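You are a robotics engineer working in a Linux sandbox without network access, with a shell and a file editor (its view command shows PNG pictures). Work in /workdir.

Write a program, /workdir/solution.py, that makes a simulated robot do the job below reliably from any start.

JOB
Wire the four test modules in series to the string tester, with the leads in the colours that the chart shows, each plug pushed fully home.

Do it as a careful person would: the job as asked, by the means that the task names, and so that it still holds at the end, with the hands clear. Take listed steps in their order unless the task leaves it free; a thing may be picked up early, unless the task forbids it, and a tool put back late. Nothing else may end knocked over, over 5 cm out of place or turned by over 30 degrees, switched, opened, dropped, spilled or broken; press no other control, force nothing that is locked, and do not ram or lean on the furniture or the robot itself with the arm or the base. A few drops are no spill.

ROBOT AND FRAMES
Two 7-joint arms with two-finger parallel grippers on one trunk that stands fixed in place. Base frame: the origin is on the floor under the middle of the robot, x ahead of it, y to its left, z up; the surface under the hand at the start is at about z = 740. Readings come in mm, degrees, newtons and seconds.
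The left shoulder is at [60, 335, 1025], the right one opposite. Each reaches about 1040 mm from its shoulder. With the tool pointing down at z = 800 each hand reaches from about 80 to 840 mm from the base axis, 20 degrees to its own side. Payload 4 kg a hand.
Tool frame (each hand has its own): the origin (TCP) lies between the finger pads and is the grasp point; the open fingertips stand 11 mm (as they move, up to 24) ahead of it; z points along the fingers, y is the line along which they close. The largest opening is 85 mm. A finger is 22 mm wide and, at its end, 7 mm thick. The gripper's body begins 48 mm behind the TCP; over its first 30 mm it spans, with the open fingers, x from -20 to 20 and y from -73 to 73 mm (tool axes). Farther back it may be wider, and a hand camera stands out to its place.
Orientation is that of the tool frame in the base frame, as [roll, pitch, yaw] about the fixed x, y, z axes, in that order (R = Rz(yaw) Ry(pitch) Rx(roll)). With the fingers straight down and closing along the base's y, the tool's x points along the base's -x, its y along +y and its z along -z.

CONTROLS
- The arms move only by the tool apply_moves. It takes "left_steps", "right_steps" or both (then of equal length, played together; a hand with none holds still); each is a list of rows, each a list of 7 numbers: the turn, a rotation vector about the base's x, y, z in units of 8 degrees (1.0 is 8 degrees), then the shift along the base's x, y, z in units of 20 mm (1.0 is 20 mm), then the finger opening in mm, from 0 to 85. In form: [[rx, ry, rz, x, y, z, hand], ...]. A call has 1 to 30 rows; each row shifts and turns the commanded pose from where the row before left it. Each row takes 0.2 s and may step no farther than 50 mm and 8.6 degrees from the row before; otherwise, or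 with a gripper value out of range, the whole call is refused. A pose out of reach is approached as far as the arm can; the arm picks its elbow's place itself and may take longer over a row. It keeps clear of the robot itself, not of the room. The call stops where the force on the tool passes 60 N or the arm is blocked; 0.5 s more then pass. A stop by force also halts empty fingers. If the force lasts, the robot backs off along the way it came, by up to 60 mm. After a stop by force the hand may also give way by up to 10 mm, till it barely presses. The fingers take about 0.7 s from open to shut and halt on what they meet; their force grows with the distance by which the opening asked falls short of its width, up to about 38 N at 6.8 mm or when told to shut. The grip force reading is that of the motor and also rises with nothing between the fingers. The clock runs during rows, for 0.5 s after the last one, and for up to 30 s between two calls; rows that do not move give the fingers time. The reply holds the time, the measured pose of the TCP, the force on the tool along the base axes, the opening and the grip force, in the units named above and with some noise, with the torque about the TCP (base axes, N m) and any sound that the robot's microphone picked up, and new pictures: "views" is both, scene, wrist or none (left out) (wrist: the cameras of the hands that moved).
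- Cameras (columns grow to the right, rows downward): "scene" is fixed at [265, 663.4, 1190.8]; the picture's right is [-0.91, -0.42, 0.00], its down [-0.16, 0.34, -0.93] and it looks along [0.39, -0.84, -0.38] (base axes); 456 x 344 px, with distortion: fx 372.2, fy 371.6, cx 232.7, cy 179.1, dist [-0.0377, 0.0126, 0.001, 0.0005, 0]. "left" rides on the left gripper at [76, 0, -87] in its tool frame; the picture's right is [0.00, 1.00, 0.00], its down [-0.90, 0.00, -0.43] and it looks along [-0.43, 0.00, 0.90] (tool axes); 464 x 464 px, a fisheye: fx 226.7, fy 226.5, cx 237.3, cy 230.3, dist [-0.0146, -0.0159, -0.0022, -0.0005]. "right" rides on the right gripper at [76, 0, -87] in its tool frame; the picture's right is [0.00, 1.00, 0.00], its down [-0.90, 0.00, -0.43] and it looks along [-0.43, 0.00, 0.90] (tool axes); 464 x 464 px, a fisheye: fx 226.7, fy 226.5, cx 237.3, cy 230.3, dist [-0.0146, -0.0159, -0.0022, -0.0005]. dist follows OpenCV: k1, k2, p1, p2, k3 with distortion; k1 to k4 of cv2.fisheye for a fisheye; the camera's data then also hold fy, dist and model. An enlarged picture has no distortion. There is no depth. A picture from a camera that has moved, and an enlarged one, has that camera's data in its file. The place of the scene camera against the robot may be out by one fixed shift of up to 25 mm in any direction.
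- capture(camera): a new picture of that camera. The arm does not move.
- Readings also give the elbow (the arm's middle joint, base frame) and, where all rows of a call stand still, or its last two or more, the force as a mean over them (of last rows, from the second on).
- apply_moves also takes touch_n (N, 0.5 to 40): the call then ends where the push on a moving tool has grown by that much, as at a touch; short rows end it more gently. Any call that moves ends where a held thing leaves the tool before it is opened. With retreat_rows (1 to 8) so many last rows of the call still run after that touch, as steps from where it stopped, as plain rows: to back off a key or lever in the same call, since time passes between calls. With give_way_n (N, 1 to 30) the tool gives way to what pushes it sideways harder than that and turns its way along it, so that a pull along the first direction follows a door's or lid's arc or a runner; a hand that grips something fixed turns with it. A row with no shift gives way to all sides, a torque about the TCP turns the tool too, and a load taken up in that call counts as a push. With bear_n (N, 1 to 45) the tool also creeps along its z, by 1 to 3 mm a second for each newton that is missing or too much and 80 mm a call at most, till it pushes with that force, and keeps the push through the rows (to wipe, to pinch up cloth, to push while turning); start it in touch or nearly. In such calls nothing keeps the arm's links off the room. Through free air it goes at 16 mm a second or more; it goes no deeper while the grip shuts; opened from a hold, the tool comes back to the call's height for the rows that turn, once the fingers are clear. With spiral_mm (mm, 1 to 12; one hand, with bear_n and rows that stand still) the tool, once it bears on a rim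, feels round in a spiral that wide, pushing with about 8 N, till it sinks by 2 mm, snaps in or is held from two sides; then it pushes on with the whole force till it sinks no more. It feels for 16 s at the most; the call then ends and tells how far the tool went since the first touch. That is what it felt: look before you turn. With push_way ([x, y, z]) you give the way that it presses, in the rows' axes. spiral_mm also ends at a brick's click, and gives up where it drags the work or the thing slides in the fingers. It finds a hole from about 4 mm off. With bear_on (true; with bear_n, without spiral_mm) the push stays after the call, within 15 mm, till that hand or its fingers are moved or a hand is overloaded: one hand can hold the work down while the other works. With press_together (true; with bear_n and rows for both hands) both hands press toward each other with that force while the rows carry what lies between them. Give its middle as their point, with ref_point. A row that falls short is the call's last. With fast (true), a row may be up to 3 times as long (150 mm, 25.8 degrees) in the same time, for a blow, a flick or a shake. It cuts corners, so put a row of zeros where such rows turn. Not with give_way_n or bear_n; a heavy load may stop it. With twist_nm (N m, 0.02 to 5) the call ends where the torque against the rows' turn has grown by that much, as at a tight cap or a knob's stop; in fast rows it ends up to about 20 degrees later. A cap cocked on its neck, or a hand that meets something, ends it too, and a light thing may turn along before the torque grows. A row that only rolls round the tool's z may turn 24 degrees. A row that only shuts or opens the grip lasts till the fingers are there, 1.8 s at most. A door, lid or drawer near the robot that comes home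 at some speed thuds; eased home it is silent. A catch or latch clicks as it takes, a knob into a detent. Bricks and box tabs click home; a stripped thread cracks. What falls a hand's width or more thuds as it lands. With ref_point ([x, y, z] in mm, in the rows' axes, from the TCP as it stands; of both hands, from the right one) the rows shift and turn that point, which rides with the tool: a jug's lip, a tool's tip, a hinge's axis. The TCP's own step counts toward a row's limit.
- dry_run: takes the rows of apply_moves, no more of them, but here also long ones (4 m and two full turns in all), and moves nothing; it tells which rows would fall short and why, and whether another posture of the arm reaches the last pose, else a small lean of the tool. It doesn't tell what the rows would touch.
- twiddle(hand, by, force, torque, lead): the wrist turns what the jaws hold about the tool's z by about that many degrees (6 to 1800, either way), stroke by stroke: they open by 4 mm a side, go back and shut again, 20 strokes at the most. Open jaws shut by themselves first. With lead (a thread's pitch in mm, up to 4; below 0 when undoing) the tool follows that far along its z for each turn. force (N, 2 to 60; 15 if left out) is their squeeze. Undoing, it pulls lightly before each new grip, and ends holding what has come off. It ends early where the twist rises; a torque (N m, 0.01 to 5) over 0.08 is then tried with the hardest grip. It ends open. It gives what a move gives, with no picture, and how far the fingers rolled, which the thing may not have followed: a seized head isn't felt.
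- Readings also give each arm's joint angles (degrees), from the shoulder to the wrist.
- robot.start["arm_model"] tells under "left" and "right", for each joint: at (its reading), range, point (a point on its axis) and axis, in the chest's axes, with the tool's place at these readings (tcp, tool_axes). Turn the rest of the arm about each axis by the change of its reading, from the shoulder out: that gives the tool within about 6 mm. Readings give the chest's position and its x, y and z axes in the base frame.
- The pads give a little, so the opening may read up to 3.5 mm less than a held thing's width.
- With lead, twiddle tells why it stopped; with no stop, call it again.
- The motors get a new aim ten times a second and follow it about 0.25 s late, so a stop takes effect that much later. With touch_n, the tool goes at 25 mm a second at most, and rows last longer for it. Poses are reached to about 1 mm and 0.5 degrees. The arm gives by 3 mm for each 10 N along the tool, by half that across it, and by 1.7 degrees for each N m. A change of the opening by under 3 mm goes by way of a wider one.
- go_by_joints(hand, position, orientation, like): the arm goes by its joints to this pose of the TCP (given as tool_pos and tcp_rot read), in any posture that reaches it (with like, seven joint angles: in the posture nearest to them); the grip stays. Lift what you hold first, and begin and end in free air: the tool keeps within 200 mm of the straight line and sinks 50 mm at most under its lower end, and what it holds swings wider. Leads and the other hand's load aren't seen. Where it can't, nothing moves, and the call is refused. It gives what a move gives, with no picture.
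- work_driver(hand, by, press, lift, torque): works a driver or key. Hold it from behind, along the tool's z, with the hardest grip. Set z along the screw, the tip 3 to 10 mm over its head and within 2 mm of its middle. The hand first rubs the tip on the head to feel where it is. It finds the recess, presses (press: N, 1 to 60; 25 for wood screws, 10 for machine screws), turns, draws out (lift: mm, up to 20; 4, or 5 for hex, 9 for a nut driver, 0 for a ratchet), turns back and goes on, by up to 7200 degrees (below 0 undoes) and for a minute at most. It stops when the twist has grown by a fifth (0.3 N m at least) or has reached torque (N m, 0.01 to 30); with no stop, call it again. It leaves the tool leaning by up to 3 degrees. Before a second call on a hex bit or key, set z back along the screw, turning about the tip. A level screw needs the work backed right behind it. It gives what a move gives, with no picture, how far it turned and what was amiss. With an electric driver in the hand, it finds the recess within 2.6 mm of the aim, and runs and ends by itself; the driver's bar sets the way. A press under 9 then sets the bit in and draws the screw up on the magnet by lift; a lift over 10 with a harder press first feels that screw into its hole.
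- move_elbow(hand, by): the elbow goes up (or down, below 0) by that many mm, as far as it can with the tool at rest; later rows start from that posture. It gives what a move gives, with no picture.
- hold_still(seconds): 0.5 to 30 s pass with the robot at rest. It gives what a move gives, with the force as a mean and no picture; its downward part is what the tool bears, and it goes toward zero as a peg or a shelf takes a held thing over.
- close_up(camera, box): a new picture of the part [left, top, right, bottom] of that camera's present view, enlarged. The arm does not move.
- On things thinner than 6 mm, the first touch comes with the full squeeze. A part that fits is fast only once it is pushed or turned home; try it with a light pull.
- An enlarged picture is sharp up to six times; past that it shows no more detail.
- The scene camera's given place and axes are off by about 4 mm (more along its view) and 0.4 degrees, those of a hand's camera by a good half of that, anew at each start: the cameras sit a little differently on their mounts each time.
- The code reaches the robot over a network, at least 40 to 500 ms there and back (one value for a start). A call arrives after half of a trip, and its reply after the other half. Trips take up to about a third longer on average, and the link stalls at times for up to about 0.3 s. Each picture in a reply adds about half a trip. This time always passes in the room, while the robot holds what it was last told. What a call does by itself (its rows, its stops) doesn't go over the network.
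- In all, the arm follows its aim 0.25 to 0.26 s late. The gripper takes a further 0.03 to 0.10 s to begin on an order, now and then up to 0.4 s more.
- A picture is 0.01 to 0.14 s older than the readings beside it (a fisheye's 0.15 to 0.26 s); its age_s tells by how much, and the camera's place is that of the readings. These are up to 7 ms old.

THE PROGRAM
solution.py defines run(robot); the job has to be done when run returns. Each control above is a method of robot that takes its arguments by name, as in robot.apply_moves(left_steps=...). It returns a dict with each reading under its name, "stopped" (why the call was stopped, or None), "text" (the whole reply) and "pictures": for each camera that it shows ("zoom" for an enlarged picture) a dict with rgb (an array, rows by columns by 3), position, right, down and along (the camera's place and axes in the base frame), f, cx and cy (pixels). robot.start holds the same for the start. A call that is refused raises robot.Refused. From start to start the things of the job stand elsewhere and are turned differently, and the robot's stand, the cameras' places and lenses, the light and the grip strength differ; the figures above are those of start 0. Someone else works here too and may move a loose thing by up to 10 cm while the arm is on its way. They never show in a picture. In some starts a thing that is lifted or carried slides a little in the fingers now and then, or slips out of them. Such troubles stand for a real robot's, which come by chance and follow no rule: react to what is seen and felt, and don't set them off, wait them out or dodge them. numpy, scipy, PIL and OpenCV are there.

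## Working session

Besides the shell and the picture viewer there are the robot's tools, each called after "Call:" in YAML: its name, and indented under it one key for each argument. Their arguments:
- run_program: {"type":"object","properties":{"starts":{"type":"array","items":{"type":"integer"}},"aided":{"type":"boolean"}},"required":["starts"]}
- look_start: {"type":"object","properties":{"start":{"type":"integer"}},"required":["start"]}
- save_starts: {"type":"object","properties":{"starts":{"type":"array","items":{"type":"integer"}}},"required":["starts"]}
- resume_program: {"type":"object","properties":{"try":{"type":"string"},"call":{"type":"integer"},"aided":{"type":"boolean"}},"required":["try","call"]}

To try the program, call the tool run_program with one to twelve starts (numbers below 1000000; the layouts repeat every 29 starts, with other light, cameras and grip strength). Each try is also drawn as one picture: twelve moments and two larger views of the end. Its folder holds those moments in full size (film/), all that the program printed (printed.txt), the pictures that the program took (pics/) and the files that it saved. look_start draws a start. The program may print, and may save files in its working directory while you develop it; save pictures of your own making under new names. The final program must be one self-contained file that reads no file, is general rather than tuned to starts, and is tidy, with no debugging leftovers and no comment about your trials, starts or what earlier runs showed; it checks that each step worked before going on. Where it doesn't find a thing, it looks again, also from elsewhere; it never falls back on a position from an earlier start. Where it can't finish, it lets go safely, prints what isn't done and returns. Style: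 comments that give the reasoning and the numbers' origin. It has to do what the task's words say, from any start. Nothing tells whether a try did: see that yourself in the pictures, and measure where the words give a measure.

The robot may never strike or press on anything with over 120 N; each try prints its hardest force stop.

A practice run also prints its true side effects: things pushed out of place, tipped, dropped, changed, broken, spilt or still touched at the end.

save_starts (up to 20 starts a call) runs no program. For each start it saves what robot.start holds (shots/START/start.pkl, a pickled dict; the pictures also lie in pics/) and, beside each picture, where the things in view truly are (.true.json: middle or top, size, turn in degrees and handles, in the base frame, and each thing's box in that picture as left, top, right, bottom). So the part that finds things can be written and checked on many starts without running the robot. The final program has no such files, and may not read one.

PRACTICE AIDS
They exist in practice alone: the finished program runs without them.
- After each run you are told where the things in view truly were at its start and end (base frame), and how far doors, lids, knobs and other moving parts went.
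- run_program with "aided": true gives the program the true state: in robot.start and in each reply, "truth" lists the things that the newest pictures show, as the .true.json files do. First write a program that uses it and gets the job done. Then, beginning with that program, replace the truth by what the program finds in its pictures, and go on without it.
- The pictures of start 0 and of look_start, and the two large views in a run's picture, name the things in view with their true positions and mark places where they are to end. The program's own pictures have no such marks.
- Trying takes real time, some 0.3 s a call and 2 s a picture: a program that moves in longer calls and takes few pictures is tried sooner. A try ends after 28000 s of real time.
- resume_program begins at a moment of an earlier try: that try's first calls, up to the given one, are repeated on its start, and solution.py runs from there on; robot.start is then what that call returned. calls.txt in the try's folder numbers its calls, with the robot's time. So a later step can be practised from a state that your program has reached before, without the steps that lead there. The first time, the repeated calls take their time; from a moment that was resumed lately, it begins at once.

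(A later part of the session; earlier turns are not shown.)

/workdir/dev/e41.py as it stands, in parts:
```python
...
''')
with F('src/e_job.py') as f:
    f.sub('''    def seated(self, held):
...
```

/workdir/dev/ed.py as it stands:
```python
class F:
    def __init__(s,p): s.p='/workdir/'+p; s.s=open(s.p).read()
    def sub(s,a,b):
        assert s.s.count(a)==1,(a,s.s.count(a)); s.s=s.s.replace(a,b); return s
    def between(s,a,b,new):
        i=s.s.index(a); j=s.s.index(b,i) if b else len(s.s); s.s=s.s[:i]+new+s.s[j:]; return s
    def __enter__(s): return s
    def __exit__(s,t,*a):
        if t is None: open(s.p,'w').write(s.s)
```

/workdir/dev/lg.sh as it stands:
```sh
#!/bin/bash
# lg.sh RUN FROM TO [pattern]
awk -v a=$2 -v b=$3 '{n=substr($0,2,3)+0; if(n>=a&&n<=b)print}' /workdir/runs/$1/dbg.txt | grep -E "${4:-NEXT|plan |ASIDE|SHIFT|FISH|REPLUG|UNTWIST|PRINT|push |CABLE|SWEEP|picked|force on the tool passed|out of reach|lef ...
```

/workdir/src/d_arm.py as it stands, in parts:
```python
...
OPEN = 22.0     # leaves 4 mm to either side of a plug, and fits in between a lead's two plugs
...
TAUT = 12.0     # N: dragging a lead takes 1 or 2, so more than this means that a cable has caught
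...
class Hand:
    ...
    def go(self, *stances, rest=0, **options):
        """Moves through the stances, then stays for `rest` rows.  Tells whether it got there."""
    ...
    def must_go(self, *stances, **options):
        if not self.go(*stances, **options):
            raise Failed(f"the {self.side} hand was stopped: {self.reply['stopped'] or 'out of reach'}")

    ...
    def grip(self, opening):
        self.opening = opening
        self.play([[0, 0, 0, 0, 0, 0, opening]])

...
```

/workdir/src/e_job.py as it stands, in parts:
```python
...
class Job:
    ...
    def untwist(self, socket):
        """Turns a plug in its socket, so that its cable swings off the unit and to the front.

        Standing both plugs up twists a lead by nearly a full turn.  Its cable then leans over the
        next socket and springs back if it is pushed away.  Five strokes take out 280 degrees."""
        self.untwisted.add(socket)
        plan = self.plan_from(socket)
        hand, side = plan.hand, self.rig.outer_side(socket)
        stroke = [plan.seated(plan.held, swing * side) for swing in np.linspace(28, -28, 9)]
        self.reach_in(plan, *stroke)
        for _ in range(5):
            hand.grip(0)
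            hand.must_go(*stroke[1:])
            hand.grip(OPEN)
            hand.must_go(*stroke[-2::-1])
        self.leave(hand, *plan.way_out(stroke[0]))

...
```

Call:
resume_program:
  try: "028_start68"
  call: 173
  aided: true

```text
start 68: the program ran to its end; ended at 866 s after 236 calls; force stops 0; side effects: none; picture: runs/033_start68/film.png
truly, at the start (base frame, mm): black tester lead middle [492.0, 124.0, 744.0]; black banana plug middle [501.0, 271.0, 747.0], turned -3.0 degrees; black banana plug middle [543.0, 255.0, 747.0], turned 1.0 degrees; red tester lead middle [552.0, 24.0, 746.0]; red banana plug middle [553.0, -119.0, 747.0], turned -61.0 degrees; red banana plug middle [606.0, -107.0, 747.0], turned 20.0 degrees; blue link lead middle [634.0, 303.0, 743.0]; blue banana plug middle [580.0, 413.0, 747.0], turned 159.0 degrees; blue banana plug middle [620.0, 425.0, 747.0], turned 91.0 degrees; blue link lead middle [620.0, -32.0, 748.0]; blue banana plug middle [634.0, 90.0, 747.0], turned 142.0 degrees; blue banana plug middle [674.0, 77.0, 747.0], turned 143.0 degrees; blue link lead middle [656.0, -133.0, 743.0]; blue banana plug middle [587.0, -230.0, 747.0], turned 114.0 degrees; blue banana plug middle [621.0, -252.0, 747.0], turned 27.0 degrees; orange cable clip middle [448.0, -478.0, 756.0], turned -90.0 degrees
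truly, at the end (base frame, mm): black tester lead middle [724.0, 225.0, 797.0]; black banana plug middle [748.0, 365.0, 790.0], turned 2.0 degrees; black banana plug middle [748.0, 120.0, 790.0], turned -20.0 degrees; red tester lead middle [734.0, -11.0, 812.0]; red banana plug middle [748.0, 70.0, 790.0], turned -1.0 degrees; red banana plug middle [748.0, -175.0, 790.0], turned -85.0 degrees; blue link lead middle [740.0, 312.0, 844.0]; blue banana plug middle [748.0, 415.0, 790.0], turned 87.0 degrees; blue banana plug middle [748.0, 275.0, 790.0], turned 108.0 degrees; blue link lead middle [742.0, 72.0, 812.0]; blue banana plug middle [748.0, 225.0, 790.0], turned 22.0 degrees; blue banana plug middle [748.0, -35.0, 790.0], turned -1.0 degrees; blue link lead middle [724.0, -139.0, 796.0]; blue banana plug middle [748.0, -225.0, 790.0], turned 73.0 degrees; blue banana plug middle [748.0, -85.0, 790.0], turned -175.0 degrees; corner cap middle [567.0, -450.0, 747.0], turned 4.0 degrees
aside
Trying again: the left hand was stopped: stopped in row 4 (left hand): the held thing left the tool; the commanded pose is now the measured one
aside
Trying again: the plug does not sit well in the fingers
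untwist
real 897
```

```bash
cd /workdir; W=170 dev/lg.sh 033_start68 0 600 | head -50
```

```text
[  7] NEXT blue[652.9  73.1 747.7] b111 p-0 s0.88 err[-0.1  0.1  0.7] module 2 + clutter 0.48 swept 0.0
[  7]   plan module 2 + NONE blue[652.9  73.1 747.7] b111 p-0 s0.88 err[-0.1  0.1  0.7]
[ 20]   SHIFT [669.  32. 766. 291.   0.] [584.   0. 766. 270.  -0.]
[ 20]   ASIDE blue[652.9  73.  747.7] b111 p0 s0.88 err[61.9 31.  -0.3] -> blue[583.6  44.3 747.7] b0 p0 s0.00 err[-7.4  2.3 -0.3]
[ 24] NEXT blue[590.7  44.5 747.7] b110 p0 s0.92 err[-0.3  2.5 -0.3] module 2 + clutter 0.12 swept 0.7
[ 25]   plan module 2 + left 78 0 [594.  34. 770. 291.  12.] 
[ 26]   CABLE module 2 + [-0.44 -0.9 ]
[ 28]    joints left [ -38.   46.  -78.   90. -131.  -78.  136.] -> [ -38.   46.  -78.   90. -131.  -78.  136.]
[ 43]    >> apply_moves stopped in row 4 (left hand): the held thing left the tool
[ 43] PRINT Trying again: the left hand was stopped: stopped in row 4 (left hand): the held thing left the tool
[ 49] NEXT blue[596.7  54.4 747.7] b115 p0 s0.66 err[-0.3  3.4  0.7] module 2 + clutter 0.32 swept 0.5
[ 50]   plan module 2 + NONE blue[596.6  51.3 747.7] b115 p-0 s0.91 err[-0.4  0.3  0.7]
[ 64]   SHIFT [586.  73. 766. 295.   0.] [527. 104. 766. 270.  -0.]
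[ 64]   ASIDE blue[596.6  51.1 747.8] b115 p0 s0.90 err[ 50.6 -14.9  -0.2] -> blue[527.3  79.8 747.7] b0 p0 s0.00 err[-18.7  13.8  -0.3]
[ 67] NEXT blue[543.4  69.8 747.7] b130 p0 s0.82 err[-2.6  3.8 -0.3] module 2 + clutter 0.10 swept 0.4
[ 68]   plan module 2 + left 66 0 [553.  56. 768. 309.  24.] repose
[ 71]    joints left [ 9. 23.  9. 92. -4. 60.  0.] -> [ 8. 23.  8. 92. -4. 60.  0.]
[ 76]   picked w 15.3 err [0.27 0.5  0.39] (66, 2.5)
[ 82]   push True off [ 1.68 -0.94 -1.4 ] F [1.2, 0.1, 0.2] w 15.3 SNAP [790.0]
[ 89] NEXT red[640.3  25.5 747.7] b-116 p0 s0.99 err[1.3 1.5 0.7] tester + clutter 0.00 swept 0.0
[ 90]   plan tester + left 66 0 [645.  36. 768. 424.  24.] repose
[ 92]   CABLE tester + [-0.99  0.17]
[ 94]    joints left [ -37.   44.  -74.   90. -134.  -76.  138.] -> [ -38.   44.  -75.   90. -134.  -76.  138.]
[ 99]   picked w 13.9 err [-0.06  0.37 -0.63] (66, 5.3)
[105]   SWEEP [-1.   0.2]
[109]   CABLE tester + [-0.95  0.3 ]
[112]   SWEEP [-1.   0.3]
[122] PRINT Trying again: the plug does not sit well in the fingers
[128] NEXT red[587.   60.4 747.7] b-137 p0 s1.01 err[0.  0.4 0.7] tester + clutter 0.10 swept 0.0
[129]   plan tester + left 66 0 [596.  69. 771. 403.  24.] 
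[131]   CABLE tester + [-0.97  0.24]
[137]   picked w 14.0 err [-0.4   1.23 -0.12] (66, 5.3)
[143]   SWEEP [-1.   0.2]
[151]   push True off [-0.47  0.25 -0.97] F [0.6, -0.2, 1.4] w 14.0 SNAP [790.0]
[158] NEXT red[631.1  14.2 747.7] b-161 p0 s0.99 err[ 1.1  1.2 -0.3] module 4 + clutter 0.00 swept 0.0
[159]   plan module 4 + left 78 -20 [639.  17. 767. 379.  12.] 
[160]   CABLE module 4 + [-0.59 -0.81]
[161]    joints right [  -7.   43.  -61.   80. -139.  -76.  124.] -> [  -7.   43.  -62.   80. -138.  -76.  124.]
[183]   UNTWIST module 4 -
[187] NEXT red[630.4  14.5 747.7] b-161 p0 s0.96 err[ 0.4  1.5 -0.3] module 4 + clutter 0.05 swept 0.0
[188]   plan module 4 + left 78 -20 [639.  17. 770. 379.  12.] 
[195]   picked w 15.7 err [ 0.22  0.34 -0.45] (78, 5.3)
[202]   push True off [-0.3  -0.05 -1.58] F [0.9, -0.5, 0.7] w 15.7 SNAP [790.0]
```

```bash
cd /workdir; W=175 dev/lg.sh 033_start68 26 44 . | grep -v survey; W=175 dev/lg.sh 033_start68 99 151 "held|SWEEP|>>|CABLE|PRINT"; ls runs/033_start68/p*.png | sed 's#.*/p0*##; s/.png//' | head -50| tr '\n' ','
```

```text
[ 26]   CABLE module 2 + [-0.44 -0.9 ]
[ 27]      mv 4 [538.8, 302.8, 972.6] F [0.7, 1.6, -0.8] w 21.8
[ 28]    joints left [ -38.   46.  -78.   90. -131.  -78.  136.] -> [ -38.   46.  -78.   90. -131.  -78.  136.]
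[ 29]      mv 11 [732.3, 267.2, 804.7] F [-0.6, 1.1, 0.9] w 22.1
[ 30]      mv 1 [733.7, 267.9, 805.8] F [3.2, 1.9, 1.3] w 13.9
[ 31]      mv 8 [734.5, 282.3, 805.8] F [2.6, 1.4, 2.8] w 13.9
[ 32]      mv 1 [734.3, 282.5, 805.7] F [-0.5, 0.9, -0.1] w 21.6
[ 33]      mv 8 [733.6, 268.1, 803.0] F [0.4, 0.6, 0.1] w 21.6
[ 34]      mv 1 [731.1, 267.0, 804.5] F [-7.8, 1.3, 5.3] w 14.3
[ 35]      mv 8 [731.5, 285.2, 806.4] F [-7.0, 5.9, 5.6] w 14.1
[ 36]      mv 1 [730.6, 286.2, 807.1] F [0.8, 0.3, -0.6] w 21.6
[ 37]      mv 8 [732.7, 267.1, 802.7] F [0.1, 0.9, -0.3] w 22.1
[ 38]      mv 1 [732.8, 267.2, 803.6] F [0.6, 2.1, 1.9] w 13.7
[ 39]      mv 8 [733.4, 282.9, 803.4] F [0.2, 1.9, 1.8] w 13.7
[ 40]      mv 1 [733.0, 282.8, 802.4] F [-0.6, 1.1, -0.3] w 21.4
[ 41]      mv 8 [733.0, 268.1, 803.1] F [-0.4, 0.2, 0.1] w 21.4
[ 42]      mv 1 [733.3, 267.1, 803.5] F [-0.8, 1.8, 0.8] w 15.7
[ 43]    >> apply_moves stopped in row 4 (left hand): the held thing left the tool
[ 43]      mv 8 [730.1, 270.6, 805.3] F [-3.4, 2.5, 2.9] w 14.0
[ 43] PRINT Trying again: the left hand was stopped: stopped in row 4 (left hand): the held thing left the tool
[ 44]      mv 1 [729.7, 270.4, 806.4] F [-1.3, -0.1, 0.2] w 22.1
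[102]   held [ 1.15  0.18 -0.33] [ 0.04 -0.76 -0.43] red[641.2  70.4 834.4] b179 p-55 s0.81 err[ 0.2 -0.6 -0.6]
[105]   SWEEP [-1.   0.2]
[108]   held [ 0.03 -0.2   7.22] [  0.04 -11.87  -0.52] red[635.5  70.5 837.3] b179 p-43 s0.61 err[-6.5 -0.5  3.3]
[109]   CABLE tester + [-0.95  0.3 ]
[111]    >> apply_moves stopped in row 1 (left hand): the force on the tool changed by as much as was asked
[112]   SWEEP [-1.   0.3]
[115]   held [1.01 0.75 0.53] [-0.13 -5.61  1.52] red[633.9  69.2 837.8] b-179 p-37 s0.47 err[-8.1 -0.8  2.8]
[122] PRINT Trying again: the plug does not sit well in the fingers
[131]   CABLE tester + [-0.97  0.24]
[140]   held [ 0.3   0.43 -0.28] [ 0.   -0.99  1.14] red[641.7  69.9 833.6] b-178 p-54 s1.00 err[-0.3 -0.1  0.6]
[142]    >> apply_moves stopped in row 1 (left hand): the force on the tool changed by as much as was asked
[143]   SWEEP [-1.   0.2]
[146]   held [ 0.3  -0.08 -0.49] [-0.    1.02 -0.23] red[642.1  69.9 833.8] b-178 p-55 s1.00 err[ 0.1 -0.1 -0.2]
[151]    >> apply_moves the left tool went since the first touch: [-0.9, 0.1, -15.7] | heard: snap | stopped in row 3 (left hand): it sank and bears again, or is held from two
2,3,5,6,7,10,11,23,24,25,26,48,49,50,53,54,66,67,68,69,73,79,85,88,89,90,91,92,96,102,108,109,115,122,127,128,129,130,131,134,140,146,147,154,157,158,159,160,186,187,
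```

```bash
cd /workdir/dev; cat > e42.py <<'EOF'
from ed import F
with F('src/e_job.py') as f:
    f.sub('''            hand.must_go(*stroke[1:])
            hand.grip(OPEN)
            hand.must_go(*stroke[-2::-1])
''','''            hand.go(*stroke[1:], touch_n=TAUT)      # may end early, as a square plug snaps round in the pads
            hand.grip(OPEN)
            hand.must_go(stroke[0])
''')
EOF
python3 e42.py; cd ..; python3 dev/build.py dev/dbg.py
```

```text
(no output)
```

Call:
run_program:
  starts: [94,100,82,83,75,97,93,80,72,73,74,76]
  aided: true

```text
start 94: the program ran to its end; ended at 765 s after 336 calls; force stops 0; side effects: none; picture: runs/034_start94/film.png
truly, at the start (base frame, mm): black tester lead middle [454.0, 41.0, 733.0]; black banana plug middle [503.0, 175.0, 748.0], turned -28.0 degrees; black banana plug middle [540.0, 155.0, 748.0], turned -28.0 degrees; red tester lead middle [471.0, -152.0, 741.0]; red banana plug middle [501.0, -294.0, 747.0], turned -169.0 degrees; red banana plug middle [540.0, -279.0, 747.0], turned -169.0 degrees; blue link lead middle [684.0, 178.0, 743.0]; blue banana plug middle [634.0, 285.0, 747.0], turned 165.0 degrees; blue banana plug middle [672.0, 302.0, 747.0], turned 152.0 degrees; blue link lead middle [656.0, -184.0, 743.0]; blue banana plug middle [589.0, -81.0, 747.0], turned 165.0 degrees; blue banana plug middle [628.0, -65.0, 747.0], turned 157.0 degrees; blue link lead middle [673.0, -275.0, 744.0]; blue banana plug middle [612.0, -376.0, 747.0], turned 101.0 degrees; blue banana plug middle [649.0, -395.0, 747.0], turned 14.0 degrees
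truly, at the end (base frame, mm): black tester lead middle [730.0, 69.0, 801.0]; black banana plug middle [748.0, 215.0, 790.0], turned 0.0 degrees; black banana plug middle [748.0, -30.0, 790.0], turned 22.0 degrees; red tester lead middle [723.0, -178.0, 802.0]; red banana plug middle [748.0, -325.0, 790.0], turned 178.0 degrees; red banana plug middle [748.0, -80.0, 790.0], turned 179.0 degrees; blue link lead middle [725.0, 179.0, 796.0]; blue banana plug middle [748.0, 265.0, 790.0], turned 86.0 degrees; blue banana plug middle [748.0, 125.0, 790.0], turned 1.0 degrees; blue link lead middle [747.0, -69.0, 814.0]; blue banana plug middle [748.0, 75.0, 790.0], turned 89.0 degrees; blue banana plug middle [748.0, -185.0, 790.0], turned 1.0 degrees; blue link lead middle [730.0, -272.0, 800.0]; blue banana plug middle [748.0, -375.0, 790.0], turned 157.0 degrees; blue banana plug middle [748.0, -235.0, 790.0], turned 93.0 degrees; corner cap middle [567.0, -600.0, 747.0], turned 4.0 degrees
untwist
untwist
real 686

start 100: the program ran to its end; ended at 575 s after 296 calls; force stops 0; side effects: none; picture: runs/034_start100/film.png
truly, at the start (base frame, mm): black tester lead middle [536.0, 215.0, 745.0]; black banana plug middle [471.0, 349.0, 747.0], turned -170.0 degrees; black banana plug middle [525.0, 355.0, 747.0], turned -111.0 degrees; red tester lead middle [469.0, -54.0, 743.0]; red banana plug middle [501.0, -195.0, 747.0], turned 161.0 degrees; red banana plug middle [540.0, -180.0, 747.0], turned 61.0 degrees; blue link lead middle [557.0, 262.0, 744.0]; blue banana plug middle [574.0, 383.0, 747.0], turned 156.0 degrees; blue banana plug middle [615.0, 369.0, 747.0], turned 145.0 degrees; blue link lead middle [573.0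, -67.0, 743.0]; blue banana plug middle [544.0, 51.0, 747.0], turned 147.0 degrees; blue banana plug middle [586.0, 54.0, 747.0], turned 82.0 degrees; blue link lead middle [650.0, -163.0, 761.0]; blue banana plug middle [588.0, -258.0, 747.0], turned 137.0 degrees; blue banana plug middle [624.0, -280.0, 747.0], turned 125.0 degrees
truly, at the end (base frame, mm): black tester lead middle [689.0, 188.0, 811.0]; black banana plug middle [698.0, 315.0, 790.0], turned 0.0 degrees; black banana plug middle [698.0, 70.0, 789.0], turned 0.0 degrees; red tester lead middle [677.0, -75.0, 804.0]; red banana plug middle [698.0, -225.0, 790.0], turned 179.0 degrees; red banana plug middle [698.0, 20.0, 789.0], turned -180.0 degrees; blue link lead middle [682.0, 261.0, 805.0]; blue banana plug middle [698.0, 365.0, 790.0], turned -113.0 degrees; blue banana plug middle [698.0, 225.0, 790.0], turned -180.0 degrees; blue link lead middle [691.0, 28.0, 816.0]; blue banana plug middle [698.0, 175.0, 790.0], turned 86.0 degrees; blue banana plug middle [698.0, -85.0, 790.0], turned 1.0 degrees; blue link lead middle [689.0, -183.0, 812.0]; blue banana plug middle [698.0, -275.0, 790.0], turned 113.0 degrees; blue banana plug middle [698.0, -135.0, 790.0], turned -160.0 degrees; corner cap middle [517.0, -500.0, 747.0], turned 4.0 degrees
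aside
real 569

start 82: the program ran to its end; ended at 591 s after 304 calls; force stops 0; side effects: none; picture: runs/034_start82/film.png
truly, at the start (base frame, mm): black tester lead middle [514.0, 59.0, 743.0]; black banana plug middle [500.0, 202.0, 747.0], turned 39.0 degrees; black banana plug middle [542.0, 200.0, 747.0], turned 132.0 degrees; red tester lead middle [591.0, -49.0, 743.0]; red banana plug middle [547.0, -168.0, 747.0], turned 1.0 degrees; red banana plug middle [581.0, -192.0, 747.0], turned 124.0 degrees; blue link lead middle [628.0, 112.0, 743.0]; blue banana plug middle [621.0, 216.0, 747.0], turned 153.0 degrees; blue banana plug middle [663.0, 215.0, 747.0], turned 39.0 degrees; blue link lead middle [685.0, -68.0, 743.0]; blue banana plug middle [628.0, 31.0, 747.0], turned 174.0 degrees; blue banana plug middle [662.0, 55.0, 747.0], turned 180.0 degrees; blue link lead middle [596.0, -223.0, 743.0]; blue banana plug middle [563.0, -340.0, 747.0], turned 67.0 degrees; blue banana plug middle [602.0, -325.0, 747.0], turned 174.0 degrees
truly, at the end (base frame, mm): black tester lead middle [731.0, 119.0, 802.0]; black banana plug middle [748.0, 265.0, 790.0], turned 1.0 degrees; black banana plug middle [748.0, 20.0, 790.0], turned -1.0 degrees; red tester lead middle [722.0, -129.0, 791.0]; red banana plug middle [748.0, -275.0, 790.0], turned -180.0 degrees; red banana plug middle [748.0, -30.0, 790.0], turned -180.0 degrees; blue link lead middle [753.0, 200.0, 831.0]; blue banana plug middle [748.0, 315.0, 790.0], turned 2.0 degrees; blue banana plug middle [748.0, 175.0, 790.0], turned 0.0 degrees; blue link lead middle [744.0, -26.0, 812.0]; blue banana plug middle [748.0, -135.0, 790.0], turned -1.0 degrees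; blue banana plug middle [748.0, 125.0, 790.0], turned -90.0 degrees; blue link lead middle [738.0, -252.0, 806.0]; blue banana plug middle [748.0, -325.0, 790.0], turned 179.0 degrees; blue banana plug middle [748.0, -185.0, 790.0], turned -180.0 degrees; corner cap middle [567.0, -550.0, 747.0], turned 4.0 degrees
aside
real 572

start 83: the program ran to its end; ended at 661 s after 313 calls; force stops 0; side effects: none; picture: runs/034_start83/film.png
truly, at the start (base frame, mm): black tester lead middle [507.0, 54.0, 743.0]; black banana plug middle [544.0, 193.0, 747.0], turned 16.0 degrees; black banana plug middle [583.0, 177.0, 747.0], turned 18.0 degrees; red tester lead middle [570.0, -115.0, 743.0]; red banana plug middle [518.0, -249.0, 747.0], turned 36.0 degrees; red banana plug middle [557.0, -258.0, 747.0], turned 126.0 degrees; blue link lead middle [623.0, 167.0, 743.0]; blue banana plug middle [559.0, 273.0, 747.0], turned 157.0 degrees; blue banana plug middle [600.0, 282.0, 747.0], turned 149.0 degrees; blue link lead middle [599.0, -218.0, 744.0]; blue banana plug middle [567.0, -98.0, 747.0], turned -93.0 degrees; blue banana plug middle [627.0, -97.0, 747.0], turned 33.0 degrees; blue link lead middle [631.0, -165.0, 747.0]; blue banana plug middle [638.0, -286.0, 747.0], turned -173.0 degrees; blue banana plug middle [679.0, -275.0, 747.0], turned 177.0 degrees
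truly, at the end (base frame, mm): black tester lead middle [728.0, 65.0, 795.0]; black banana plug middle [748.0, 215.0, 790.0], turned 0.0 degrees; black banana plug middle [748.0, -30.0, 790.0], turned -2.0 degrees; red tester lead middle [718.0, -176.0, 801.0]; red banana plug middle [748.0, -325.0, 790.0], turned -179.0 degrees; red banana plug middle [748.0, -80.0, 790.0], turned 179.0 degrees; blue link lead middle [731.0, 165.0, 804.0]; blue banana plug middle [748.0, 265.0, 790.0], turned 3.0 degrees; blue banana plug middle [748.0, 125.0, 790.0], turned 0.0 degrees; blue link lead middle [729.0, -78.0, 812.0]; blue banana plug middle [748.0, 75.0, 790.0], turned 85.0 degrees; blue banana plug middle [748.0, -184.0, 790.0], turned 0.0 degrees; blue link lead middle [735.0, -266.0, 821.0]; blue banana plug middle [748.0, -375.0, 790.0], turned 114.0 degrees; blue banana plug middle [748.0, -234.0, 790.0], turned 94.0 degrees; corner cap middle [567.0, -600.0, 747.0], turned 4.0 degrees
untwist
real 628

start 75: the program ran to its end; ended at 586 s after 282 calls; force stops 0; side effects: none; picture: runs/034_start75/film.png
truly, at the start (base frame, mm): black tester lead middle [538.0, 142.0, 743.0]; black banana plug middle [534.0, 286.0, 747.0], turned 33.0 degrees; black banana plug middle [576.0, 281.0, 747.0], turned 131.0 degrees; red tester lead middle [621.0, 7.0, 743.0]; red banana plug middle [535.0, -111.0, 747.0], turned 116.0 degrees; red banana plug middle [572.0, -128.0, 747.0], turned -1.0 degrees; blue link lead middle [610.0, 295.0, 743.0]; blue banana plug middle [598.0, 416.0, 747.0], turned 139.0 degrees; blue banana plug middle [640.0, 413.0, 747.0], turned 72.0 degrees; blue link lead middle [650.0, 19.0, 745.0]; blue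 banana plug middle [611.0, 134.0, 747.0], turned -110.0 degrees; blue banana plug middle [649.0, 141.0, 747.0], turned 164.0 degrees; blue link lead middle [615.0, -188.0, 743.0]; blue banana plug middle [628.0, -312.0, 747.0], turned 106.0 degrees; blue banana plug middle [666.0, -293.0, 747.0], turned 169.0 degrees
truly, at the end (base frame, mm): black tester lead middle [728.0, 162.0, 796.0]; black banana plug middle [748.0, 315.0, 790.0], turned -1.0 degrees; black banana plug middle [748.0, 70.0, 790.0], turned 0.0 degrees; red tester lead middle [741.0, -53.0, 817.0]; red banana plug middle [748.0, 20.0, 790.0], turned 180.0 degrees; red banana plug middle [748.0, -225.0, 790.0], turned -179.0 degrees; blue link lead middle [737.0, 263.0, 808.0]; blue banana plug middle [748.0, 365.0, 789.0], turned 90.0 degrees; blue banana plug middle [748.0, 225.0, 790.0], turned 0.0 degrees; blue link lead middle [740.0, 30.0, 811.0]; blue banana plug middle [748.0, 174.0, 790.0], turned 9.0 degrees; blue banana plug middle [748.0, -85.0, 790.0], turned -2.0 degrees; blue link lead middle [732.0, -170.0, 802.0]; blue banana plug middle [748.0, -275.0, 790.0], turned 157.0 degrees; blue banana plug middle [748.0, -135.0, 790.0], turned -179.0 degrees; corner cap middle [567.0, -500.0, 747.0], turned 4.0 degrees
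real 544

start 97: the program ran to its end; ended at 840 s after 365 calls; force stops 0; side effects: none; picture: runs/034_start97/film.png
truly, at the start (base frame, mm): black tester lead middle [492.0, 124.0, 744.0]; black banana plug middle [501.0, 272.0, 747.0], turned -3.0 degrees; black banana plug middle [543.0, 256.0, 747.0], turned 1.0 degrees; red tester lead middle [552.0, 24.0, 746.0]; red banana plug middle [553.0, -119.0, 747.0], turned -61.0 degrees; red banana plug middle [606.0, -107.0, 747.0], turned 20.0 degrees; blue link lead middle [634.0, 304.0, 743.0]; blue banana plug middle [580.0, 413.0, 747.0], turned 160.0 degrees; blue banana plug middle [620.0, 425.0, 747.0], turned 91.0 degrees; blue link lead middle [620.0, -31.0, 748.0]; blue banana plug middle [634.0, 90.0, 747.0], turned 142.0 degrees; blue banana plug middle [674.0, 77.0, 747.0], turned 143.0 degrees; blue link lead middle [657.0, -133.0, 743.0]; blue banana plug middle [587.0, -230.0, 747.0], turned 114.0 degrees; blue banana plug middle [621.0, -251.0, 747.0], turned 27.0 degrees; orange cable clip middle [448.0, -478.0, 756.0], turned -90.0 degrees
truly, at the end (base frame, mm): black tester lead middle [714.0, 220.0, 793.0]; black banana plug middle [748.0, 365.0, 790.0], turned -1.0 degrees; black banana plug middle [748.0, 120.0, 790.0], turned -22.0 degrees; red tester lead middle [724.0, -8.0, 800.0]; red banana plug middle [748.0, -175.0, 790.0], turned -179.0 degrees; red banana plug middle [748.0, 70.0, 790.0], turned -90.0 degrees; blue link lead middle [730.0, 316.0, 802.0]; blue banana plug middle [748.0, 415.0, 790.0], turned 89.0 degrees; blue banana plug middle [748.0, 275.0, 790.0], turned 157.0 degrees; blue link lead middle [750.0, 66.0, 816.0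]; blue banana plug middle [748.0, 225.0, 790.0], turned 63.0 degrees; blue banana plug middle [748.0, -35.0, 790.0], turned -4.0 degrees; blue link lead middle [723.0, -139.0, 796.0]; blue banana plug middle [748.0, -225.0, 790.0], turned 73.0 degrees; blue banana plug middle [748.0, -85.0, 790.0], turned -176.0 degrees; corner cap middle [567.0, -450.0, 747.0], turned 4.0 degrees
aside
untwist
untwist
real 833

start 93: the program ran to its end; ended at 771 s after 364 calls; force stops 0; side effects: none; picture: runs/034_start93/film.png
truly, at the start (base frame, mm): black tester lead middle [545.0, -5.0, 743.0]; black banana plug middle [543.0, 139.0, 747.0], turned 32.0 degrees; black banana plug middle [585.0, 133.0, 747.0], turned 130.0 degrees; red tester lead middle [552.0, -314.0, 743.0]; red banana plug middle [513.0, -448.0, 747.0], turned 113.0 degrees; red banana plug middle [554.0, -461.0, 747.0], turned 111.0 degrees; blue link lead middle [678.0, 81.0, 743.0]; blue banana plug middle [635.0, 194.0, 747.0], turned 162.0 degrees; blue banana plug middle [676.0, 204.0, 747.0], turned 60.0 degrees; blue link lead middle [670.0, -177.0, 765.0]; blue banana plug middle [641.0, -89.0, 747.0], turned -164.0 degrees; blue banana plug middle [679.0, -72.0, 747.0], turned -170.0 degrees; blue link lead middle [619.0, -216.0, 744.0]; blue banana plug middle [590.0, -334.0, 747.0], turned 155.0 degrees; blue banana plug middle [632.0, -338.0, 747.0], turned 146.0 degrees
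truly, at the end (base frame, mm): black tester lead middle [724.0, 16.0, 807.0]; black banana plug middle [748.0, 165.0, 790.0], turned 0.0 degrees; black banana plug middle [748.0, -80.0, 789.0], turned 0.0 degrees; red tester lead middle [727.0, -220.0, 800.0]; red banana plug middle [748.0, -375.0, 790.0], turned 179.0 degrees; red banana plug middle [748.0, -130.0, 790.0], turned 180.0 degrees; blue link lead middle [712.0, 140.0, 801.0]; blue banana plug middle [748.0, 215.0, 790.0], turned 88.0 degrees; blue banana plug middle [748.0, 75.0, 790.0], turned 81.0 degrees; blue link lead middle [725.0, -118.0, 810.0]; blue banana plug middle [748.0, 25.0, 790.0], turned 24.0 degrees; blue banana plug middle [748.0, -235.0, 790.0], turned 0.0 degrees; blue link lead middle [750.0, -307.0, 820.0]; blue banana plug middle [748.0, -425.0, 789.0], turned 90.0 degrees; blue banana plug middle [748.0, -285.0, 790.0], turned 91.0 degrees; corner cap middle [567.0, -650.0, 747.0], turned 4.0 degrees
untwist
untwist
real 711

start 80: the program ran to its end; ended at 540 s after 278 calls; force stops 0; side effects: none; picture: runs/034_start80/film.png
truly, at the start (base frame, mm): black tester lead middle [522.0, 42.0, 743.0]; black banana plug middle [531.0, 186.0, 747.0], turned 23.0 degrees; black banana plug middle [572.0, 178.0, 747.0], turned -99.0 degrees; red tester lead middle [584.0, -218.0, 746.0]; red banana plug middle [544.0, -353.0, 747.0], turned 16.0 degrees; red banana plug middle [586.0, -361.0, 747.0], turned 10.0 degrees; blue link lead middle [567.0, 189.0, 743.0]; blue banana plug middle [521.0, 302.0, 747.0], turned 139.0 degrees; blue banana plug middle [562.0, 311.0, 747.0], turned 143.0 degrees; blue link lead middle [675.0, -112.0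, 743.0]; blue banana plug middle [619.0, -3.0, 747.0], turned 161.0 degrees; blue banana plug middle [659.0, 9.0, 747.0], turned 155.0 degrees; blue link lead middle [561.0, -139.0, 743.0]; blue banana plug middle [603.0, -253.0, 747.0], turned -168.0 degrees; blue banana plug middle [639.0, -232.0, 747.0], turned -174.0 degrees
truly, at the end (base frame, mm): black tester lead middle [729.0, 114.0, 795.0]; black banana plug middle [748.0, 265.0, 790.0], turned -2.0 degrees; black banana plug middle [748.0, 20.0, 790.0], turned 0.0 degrees; red tester lead middle [744.0, -103.0, 819.0]; red banana plug middle [748.0, -275.0, 790.0], turned 90.0 degrees; red banana plug middle [748.0, -30.0, 790.0], turned -180.0 degrees; blue link lead middle [732.0, 213.0, 803.0]; blue banana plug middle [748.0, 316.0, 790.0], turned 70.0 degrees; blue banana plug middle [748.0, 175.0, 790.0], turned -2.0 degrees; blue link lead middle [744.0, -18.0, 815.0]; blue banana plug middle [748.0, 125.0, 790.0], turned 22.0 degrees; blue banana plug middle [748.0, -135.0, 790.0], turned -3.0 degrees; blue link lead middle [736.0, -222.0, 806.0]; blue banana plug middle [748.0, -325.0, 790.0], turned 91.0 degrees; blue banana plug middle [748.0, -185.0, 790.0], turned -179.0 degrees; corner cap middle [567.0, -550.0, 747.0], turned 4.0 degrees
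real 530

start 72: the program ran to its end; ended at 542 s after 275 calls; force stops 0; side effects: none; picture: runs/034_start72/film.png
truly, at the start (base frame, mm): black tester lead middle [485.0, 39.0, 743.0]; black banana plug middle [500.0, 183.0, 747.0], turned 30.0 degrees; black banana plug middle [540.0, 172.0, 747.0], turned -103.0 degrees; red tester lead middle [431.0, -101.0, 742.0]; red banana plug middle [467.0, -241.0, 747.0], turned -165.0 degrees; red banana plug middle [510.0, -223.0, 747.0], turned -169.0 degrees; blue link lead middle [540.0, 189.0, 743.0]; blue banana plug middle [537.0, 311.0, 747.0], turned 117.0 degrees; blue banana plug middle [578.0, 305.0, 747.0], turned 125.0 degrees; blue link lead middle [606.0, -119.0, 743.0]; blue banana plug middle [586.0, 1.0, 747.0], turned 143.0 degrees; blue banana plug middle [628.0, 1.0, 747.0], turned 75.0 degrees; blue link lead middle [448.0, -227.0, 744.0]; blue banana plug middle [508.0, -332.0, 747.0], turned -156.0 degrees; blue banana plug middle [540.0, -309.0, 747.0], turned -150.0 degrees
truly, at the end (base frame, mm): black tester lead middle [679.0, 112.0, 795.0]; black banana plug middle [698.0, 265.0, 790.0], turned 1.0 degrees; black banana plug middle [698.0, 20.0, 790.0], turned 0.0 degrees; red tester lead middle [679.0, -139.0, 799.0]; red banana plug middle [698.0, -275.0, 790.0], turned 179.0 degrees; red banana plug middle [698.0, -30.0, 789.0], turned 180.0 degrees; blue link lead middle [685.0, 212.0, 806.0]; blue banana plug middle [698.0, 315.0, 790.0], turned 75.0 degrees; blue banana plug middle [698.0, 175.0, 790.0], turned -1.0 degrees; blue link lead middle [691.0, -20.0, 813.0]; blue banana plug middle [698.0, 125.0, 790.0], turned 23.0 degrees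; blue banana plug middle [698.0, -135.0, 790.0], turned -2.0 degrees; blue link lead middle [678.0, -219.0, 807.0]; blue banana plug middle [698.0, -325.0, 790.0], turned -180.0 degrees; blue banana plug middle [698.0, -185.0, 790.0], turned 180.0 degrees; corner cap middle [517.0, -550.0, 747.0], turned 4.0 degrees
real 536

start 73: the program ran to its end; ended at 531 s after 272 calls; force stops 0; side effects: none; picture: runs/034_start73/film.png
truly, at the start (base frame, mm): black tester lead middle [559.0, 58.0, 743.0]; black banana plug middle [541.0, 201.0, 747.0], turned 39.0 degrees; black banana plug middle [583.0, 200.0, 747.0], turned 137.0 degrees; red tester lead middle [496.0, -146.0, 744.0]; red banana plug middle [527.0, -287.0, 747.0], turned -68.0 degrees; red banana plug middle [567.0, -273.0, 747.0], turned -69.0 degrees; blue link lead middle [624.0, 137.0, 743.0]; blue banana plug middle [617.0, 259.0, 747.0], turned 137.0 degrees; blue banana plug middle [658.0, 254.0, 747.0], turned 69.0 degrees; blue link lead middle [535.0, -191.0, 743.0]; blue banana plug middle [594.0, -84.0, 747.0], turned 105.0 degrees; blue banana plug middle [627.0, -110.0, 747.0], turned 93.0 degrees; blue link lead middle [579.0, -322.0, 743.0]; blue banana plug middle [498.0, -416.0, 747.0], turned 62.0 degrees; blue banana plug middle [538.0, -432.0, 747.0], turned 118.0 degrees; corner cap middle [567.0, -650.0, 747.0], turned 4.0 degrees
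truly, at the end (base frame, mm): black tester lead middle [730.0, 12.0, 797.0]; black banana plug middle [748.0, 165.0, 790.0], turned 1.0 degrees; black banana plug middle [748.0, -80.0, 790.0], turned -1.0 degrees; red tester lead middle [732.0, -225.0, 804.0]; red banana plug middle [748.0, -375.0, 790.0], turned 178.0 degrees; red banana plug middle [748.0, -130.0, 789.0], turned 180.0 degrees; blue link lead middle [735.0, 114.0, 804.0]; blue banana plug middle [748.0, 215.0, 790.0], turned 87.0 degrees; blue banana plug middle [748.0, 75.0, 790.0], turned -2.0 degrees; blue link lead middle [740.0, -121.0, 821.0]; blue banana plug middle [748.0, 25.0, 790.0], turned 92.0 degrees; blue banana plug middle [748.0, -235.0, 790.0], turned -1.0 degrees; blue link lead middle [736.0, -322.0, 799.0]; blue banana plug middle [748.0, -425.0, 790.0], turned 93.0 degrees; blue banana plug middle [748.0, -285.0, 790.0], turned -178.0 degrees; corner cap middle [567.0, -650.0, 747.0], turned 4.0 degrees
real 531

start 74: the program ran to its end; ended at 1010 s after 482 calls; force stops 0; side effects: none; picture: runs/034_start74/film.png
truly, at the start (base frame, mm): black tester lead middle [584.0, 205.0, 743.0]; black banana plug middle [546.0, 344.0, 747.0], turned 47.0 degrees; black banana plug middle [588.0, 349.0, 747.0], turned 144.0 degrees; red tester lead middle [564.0, -209.0, 744.0]; red banana plug middle [529.0, -347.0, 747.0], turned 155.0 degrees; red banana plug middle [570.0, -352.0, 747.0], turned 153.0 degrees; blue link lead middle [674.0, 213.0, 743.0]; blue banana plug middle [632.0, 327.0, 747.0], turned 154.0 degrees; blue banana plug middle [673.0, 337.0, 747.0], turned 149.0 degrees; blue link lead middle [603.0, -66.0, 744.0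]; blue banana plug middle [624.0, 59.0, 747.0], turned -7.0 degrees; blue banana plug middle [661.0, 36.0, 747.0], turned -5.0 degrees; blue link lead middle [621.0, -125.0, 743.0]; blue banana plug middle [584.0, -241.0, 747.0], turned 137.0 degrees; blue banana plug middle [625.0, -247.0, 747.0], turned 131.0 degrees; corner cap middle [567.0, -550.0, 747.0], turned 4.0 degrees
truly, at the end (base frame, mm): black tester lead middle [733.0, 115.0, 802.0]; black banana plug middle [748.0, 265.0, 790.0], turned 0.0 degrees; black banana plug middle [748.0, 20.0, 790.0], turned -1.0 degrees; red tester lead middle [717.0, -171.0, 789.0]; red banana plug middle [748.0, -30.0, 790.0], turned 175.0 degrees; red banana plug middle [748.0, -275.0, 790.0], turned 179.0 degrees; blue link lead middle [733.0, 212.0, 800.0]; blue banana plug middle [748.0, 315.0, 790.0], turned 23.0 degrees; blue banana plug middle [748.0, 175.0, 790.0], turned -1.0 degrees; blue link lead middle [739.0, -18.0, 812.0]; blue banana plug middle [748.0, -135.0, 790.0], turned -55.0 degrees; blue banana plug middle [748.0, 125.0, 790.0], turned -3.0 degrees; blue link lead middle [725.0, -231.0, 801.0]; blue banana plug middle [748.0, -325.0, 790.0], turned 91.0 degrees; blue banana plug middle [748.0, -185.0, 790.0], turned 92.0 degrees; corner cap middle [567.0, -550.0, 747.0], turned 4.0 degrees
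untwist
aside
Trying again: the plug does not sit well in the fingers
Trying again: the fingers shut to 2.3 mm, which is not a plug
Trying again: there is no room for the fingers
Trying again: the plug does not sit well in the fingers
aside
replug
real 1092

start 76: the program ran to its end; ended at 759 s after 341 calls; force stops 0; side effects: none; picture: runs/034_start76/film.png
truly, at the start (base frame, mm): black tester lead middle [444.0, 140.0, 743.0]; black banana plug middle [485.0, 278.0, 747.0], turned 4.0 degrees; black banana plug middle [523.0, 260.0, 747.0], turned 8.0 degrees; red tester lead middle [425.0, -210.0, 742.0]; red banana plug middle [456.0, -351.0, 747.0], turned -169.0 degrees; red banana plug middle [496.0, -336.0, 747.0], turned -170.0 degrees; blue link lead middle [598.0, 94.0, 743.0]; blue banana plug middle [594.0, 192.0, 747.0], turned 179.0 degrees; blue banana plug middle [633.0, 207.0, 747.0], turned -178.0 degrees; blue link lead middle [631.0, -103.0, 743.0]; blue banana plug middle [579.0, 5.0, 747.0], turned 35.0 degrees; blue banana plug middle [618.0, 21.0, 747.0], turned 153.0 degrees; blue link lead middle [612.0, -296.0, 743.0]; blue banana plug middle [591.0, -416.0, 747.0], turned 142.0 degrees; blue banana plug middle [633.0, -416.0, 747.0], turned 138.0 degrees
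truly, at the end (base frame, mm): black tester lead middle [674.0, 69.0, 801.0]; black banana plug middle [698.0, 215.0, 790.0], turned 1.0 degrees; black banana plug middle [698.0, -30.0, 790.0], turned -1.0 degrees; red tester lead middle [668.0, -174.0, 796.0]; red banana plug middle [698.0, -325.0, 790.0], turned -179.0 degrees; red banana plug middle [698.0, -80.0, 790.0], turned -179.0 degrees; blue link lead middle [667.0, 186.0, 794.0]; blue banana plug middle [698.0, 265.0, 790.0], turned 85.0 degrees; blue banana plug middle [698.0, 125.0, 790.0], turned -18.0 degrees; blue link lead middle [681.0, -69.0, 802.0]; blue banana plug middle [698.0, 75.0, 790.0], turned -2.0 degrees; blue banana plug middle [698.0, -185.0, 790.0], turned 20.0 degrees; blue link lead middle [684.0, -272.0, 802.0]; blue banana plug middle [698.0, -374.0, 790.0], turned 93.0 degrees; blue banana plug middle [698.0, -235.0, 790.0], turned 178.0 degrees; corner cap middle [517.0, -600.0, 747.0], turned 4.0 degrees
untwist
real 745
```

```bash
cd /workdir; ls; wc -l src/*; cat dev/build.py; cat src/a_head.py
```

```text
dev
pics
runs
shots
solution.py
src
start0
view
  105 src/a_head.py
  358 src/b_vision.py
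  151 src/c_rig.py
  222 src/d_arm.py
  754 src/e_job.py
 1590 total
import sys,glob
parts=[open(f).read().rstrip('\n') for f in sorted(glob.glob('/workdir/src/[a-z]_*.py'))]
parts+=[open(f).read().rstrip('\n') for f in sys.argv[1:]]
open('/workdir/solution.py','w').write('\n\n\n'.join(parts)+'\n')
compile(open('/workdir/solution.py').read(),'solution.py','exec')
"""Wire four test modules in series to the string tester.

A plug lies flat and has to go in upright.  It is gripped with the fingers at 66 degrees to its
pin, so the hand leans 24 degrees to pick it up and 66 degrees, towards the robot, to push it in.
Held like that, the hand's own camera looks along the plug and sees both the pin and the socket.

Lengths are in mm and places in the base frame.  Sizes of the things were measured in enlarged
pictures; those of the hand and the cameras come from the robot's description.
"""
import copy
import itertools

import cv2
import numpy as np
from scipy.ndimage import map_coordinates
from scipy.optimize import least_squares
from scipy.spatial.transform import Rotation

HANDS = ("left", "right")
UP = np.array([0.0, 0.0, 1.0])

# The wall chart: (colour of the lead, one socket, the other socket).
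CHART = (("blue", "module 1 +", "module 2 -"),
         ("blue", "module 2 +", "module 3 -"),
         ("blue", "module 3 +", "module 4 -"),
         ("black", "module 1 -", "tester -"),
         ("red", "tester +", "module 4 +"))
COLOURS = ("blue", "black", "red")
CABLE = {"blue": 420.0, "black": 500.0, "red": 500.0}       # their lengths; a cable is 4 mm thick

# The units are bolted down in one row; this is how far each stands to the left of the tester.
UNITS = {"module 1": 295.0, "module 2": 155.0, "tester": 0.0, "module 3": -155.0, "module 4": -295.0}
SOCKET_PITCH = 50.0     # between the two sockets of a unit
DISC_RADIUS = 10.0      # the red (+) or black (-) disc round each hole
BOX_HEIGHT = 36.0       # of the discs above the bench
BENCH_Z = 740.0         # from the robot's description; refined from the sockets

# A plug, along its axis from its middle: the pin's tip, the body's front, the boot's end.
TIP, FRONT, BOOT_END = 30.3, 13.5, -30.5
HALF_WIDTH = 7.0        # the body is a rounded square of 14 mm
HOME = 1.5              # a plug counts as home within this: a picture tells its height to about 1 mm
PERCHED = 2.4           # a cable under a plug holds it up by 3 mm or more
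# Its parts as rings: (place on the axis, half width, exponent of the superellipse).
PLUG_PARTS = {"body": ((FRONT, 5.8, 4), (FRONT - 1, 6.8, 4), (-16.5, 6.87, 4), (-19.5, 4.9, 4)),
              "boot": ((-19.5, 4.1, 2), (BOOT_END, 2.65, 2)),
              "pin": ((FRONT, 1.8, 2), (TIP - 1.1, 1.8, 2), (TIP, 1.0, 2)),
              "cable": ((BOOT_END, 2.3, 2), (BOOT_END - 15.0, 3.0, 2))}


class Failed(Exception):
    """A step did not work; the text says which."""


def unit(v):
    v = np.asarray(v, float)
    return v / np.maximum(np.linalg.norm(v, axis=-1, keepdims=True), 1e-9)


def turn(axis, degrees):
    return Rotation.from_rotvec(unit(axis) * np.radians(degrees)).as_matrix()


def rotvec(matrix):
    return Rotation.from_matrix(matrix).as_rotvec()


def frame_along(axis, up=UP):
    """Axes (as columns) whose x is `axis` and whose z is as near to `up` as can be."""
    x = unit(axis)
    y = np.cross(up, x)
    y = unit(y if np.linalg.norm(y) > 1e-3 else np.cross([1.0, 0.0, 0.0], x))
    return np.column_stack([x, y, np.cross(x, y)])


def hand_axes(bearing, lean):
    """Tool axes with the camera on the side `bearing` (degrees from the base's x), and the hand
    leaning to that side by `lean` degrees from straight down."""
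    return turn(UP, bearing) @ turn([0, 1, 0], lean) @ np.diag([1.0, -1.0, -1.0])


class Pose:
    """A place and three axes (columns); `a @ b` is the pose b, given in a, in a's parent frame."""

    def __init__(self, at, axes):
        self.at, self.axes = np.array(at, float), np.array(axes, float)

    def __matmul__(self, other):
        return Pose(self.place(other.at), self.axes @ other.axes)

    def inverse(self):
        return Pose(-self.axes.T @ self.at, self.axes.T)

    def place(self, points):
        return np.asarray(points, float) @ self.axes.T + self.at

    def local(self, points):
        return (np.asarray(points, float) - self.at) @ self.axes

    def shifted(self, by):
        return Pose(self.at + by, self.axes)

    def nudged(self, step):
        """Shifted by step[:3] and turned by the rotation vector step[3:], both in its own axes."""
        return self @ Pose(step[:3], Rotation.from_rotvec(step[3:]).as_matrix())
```

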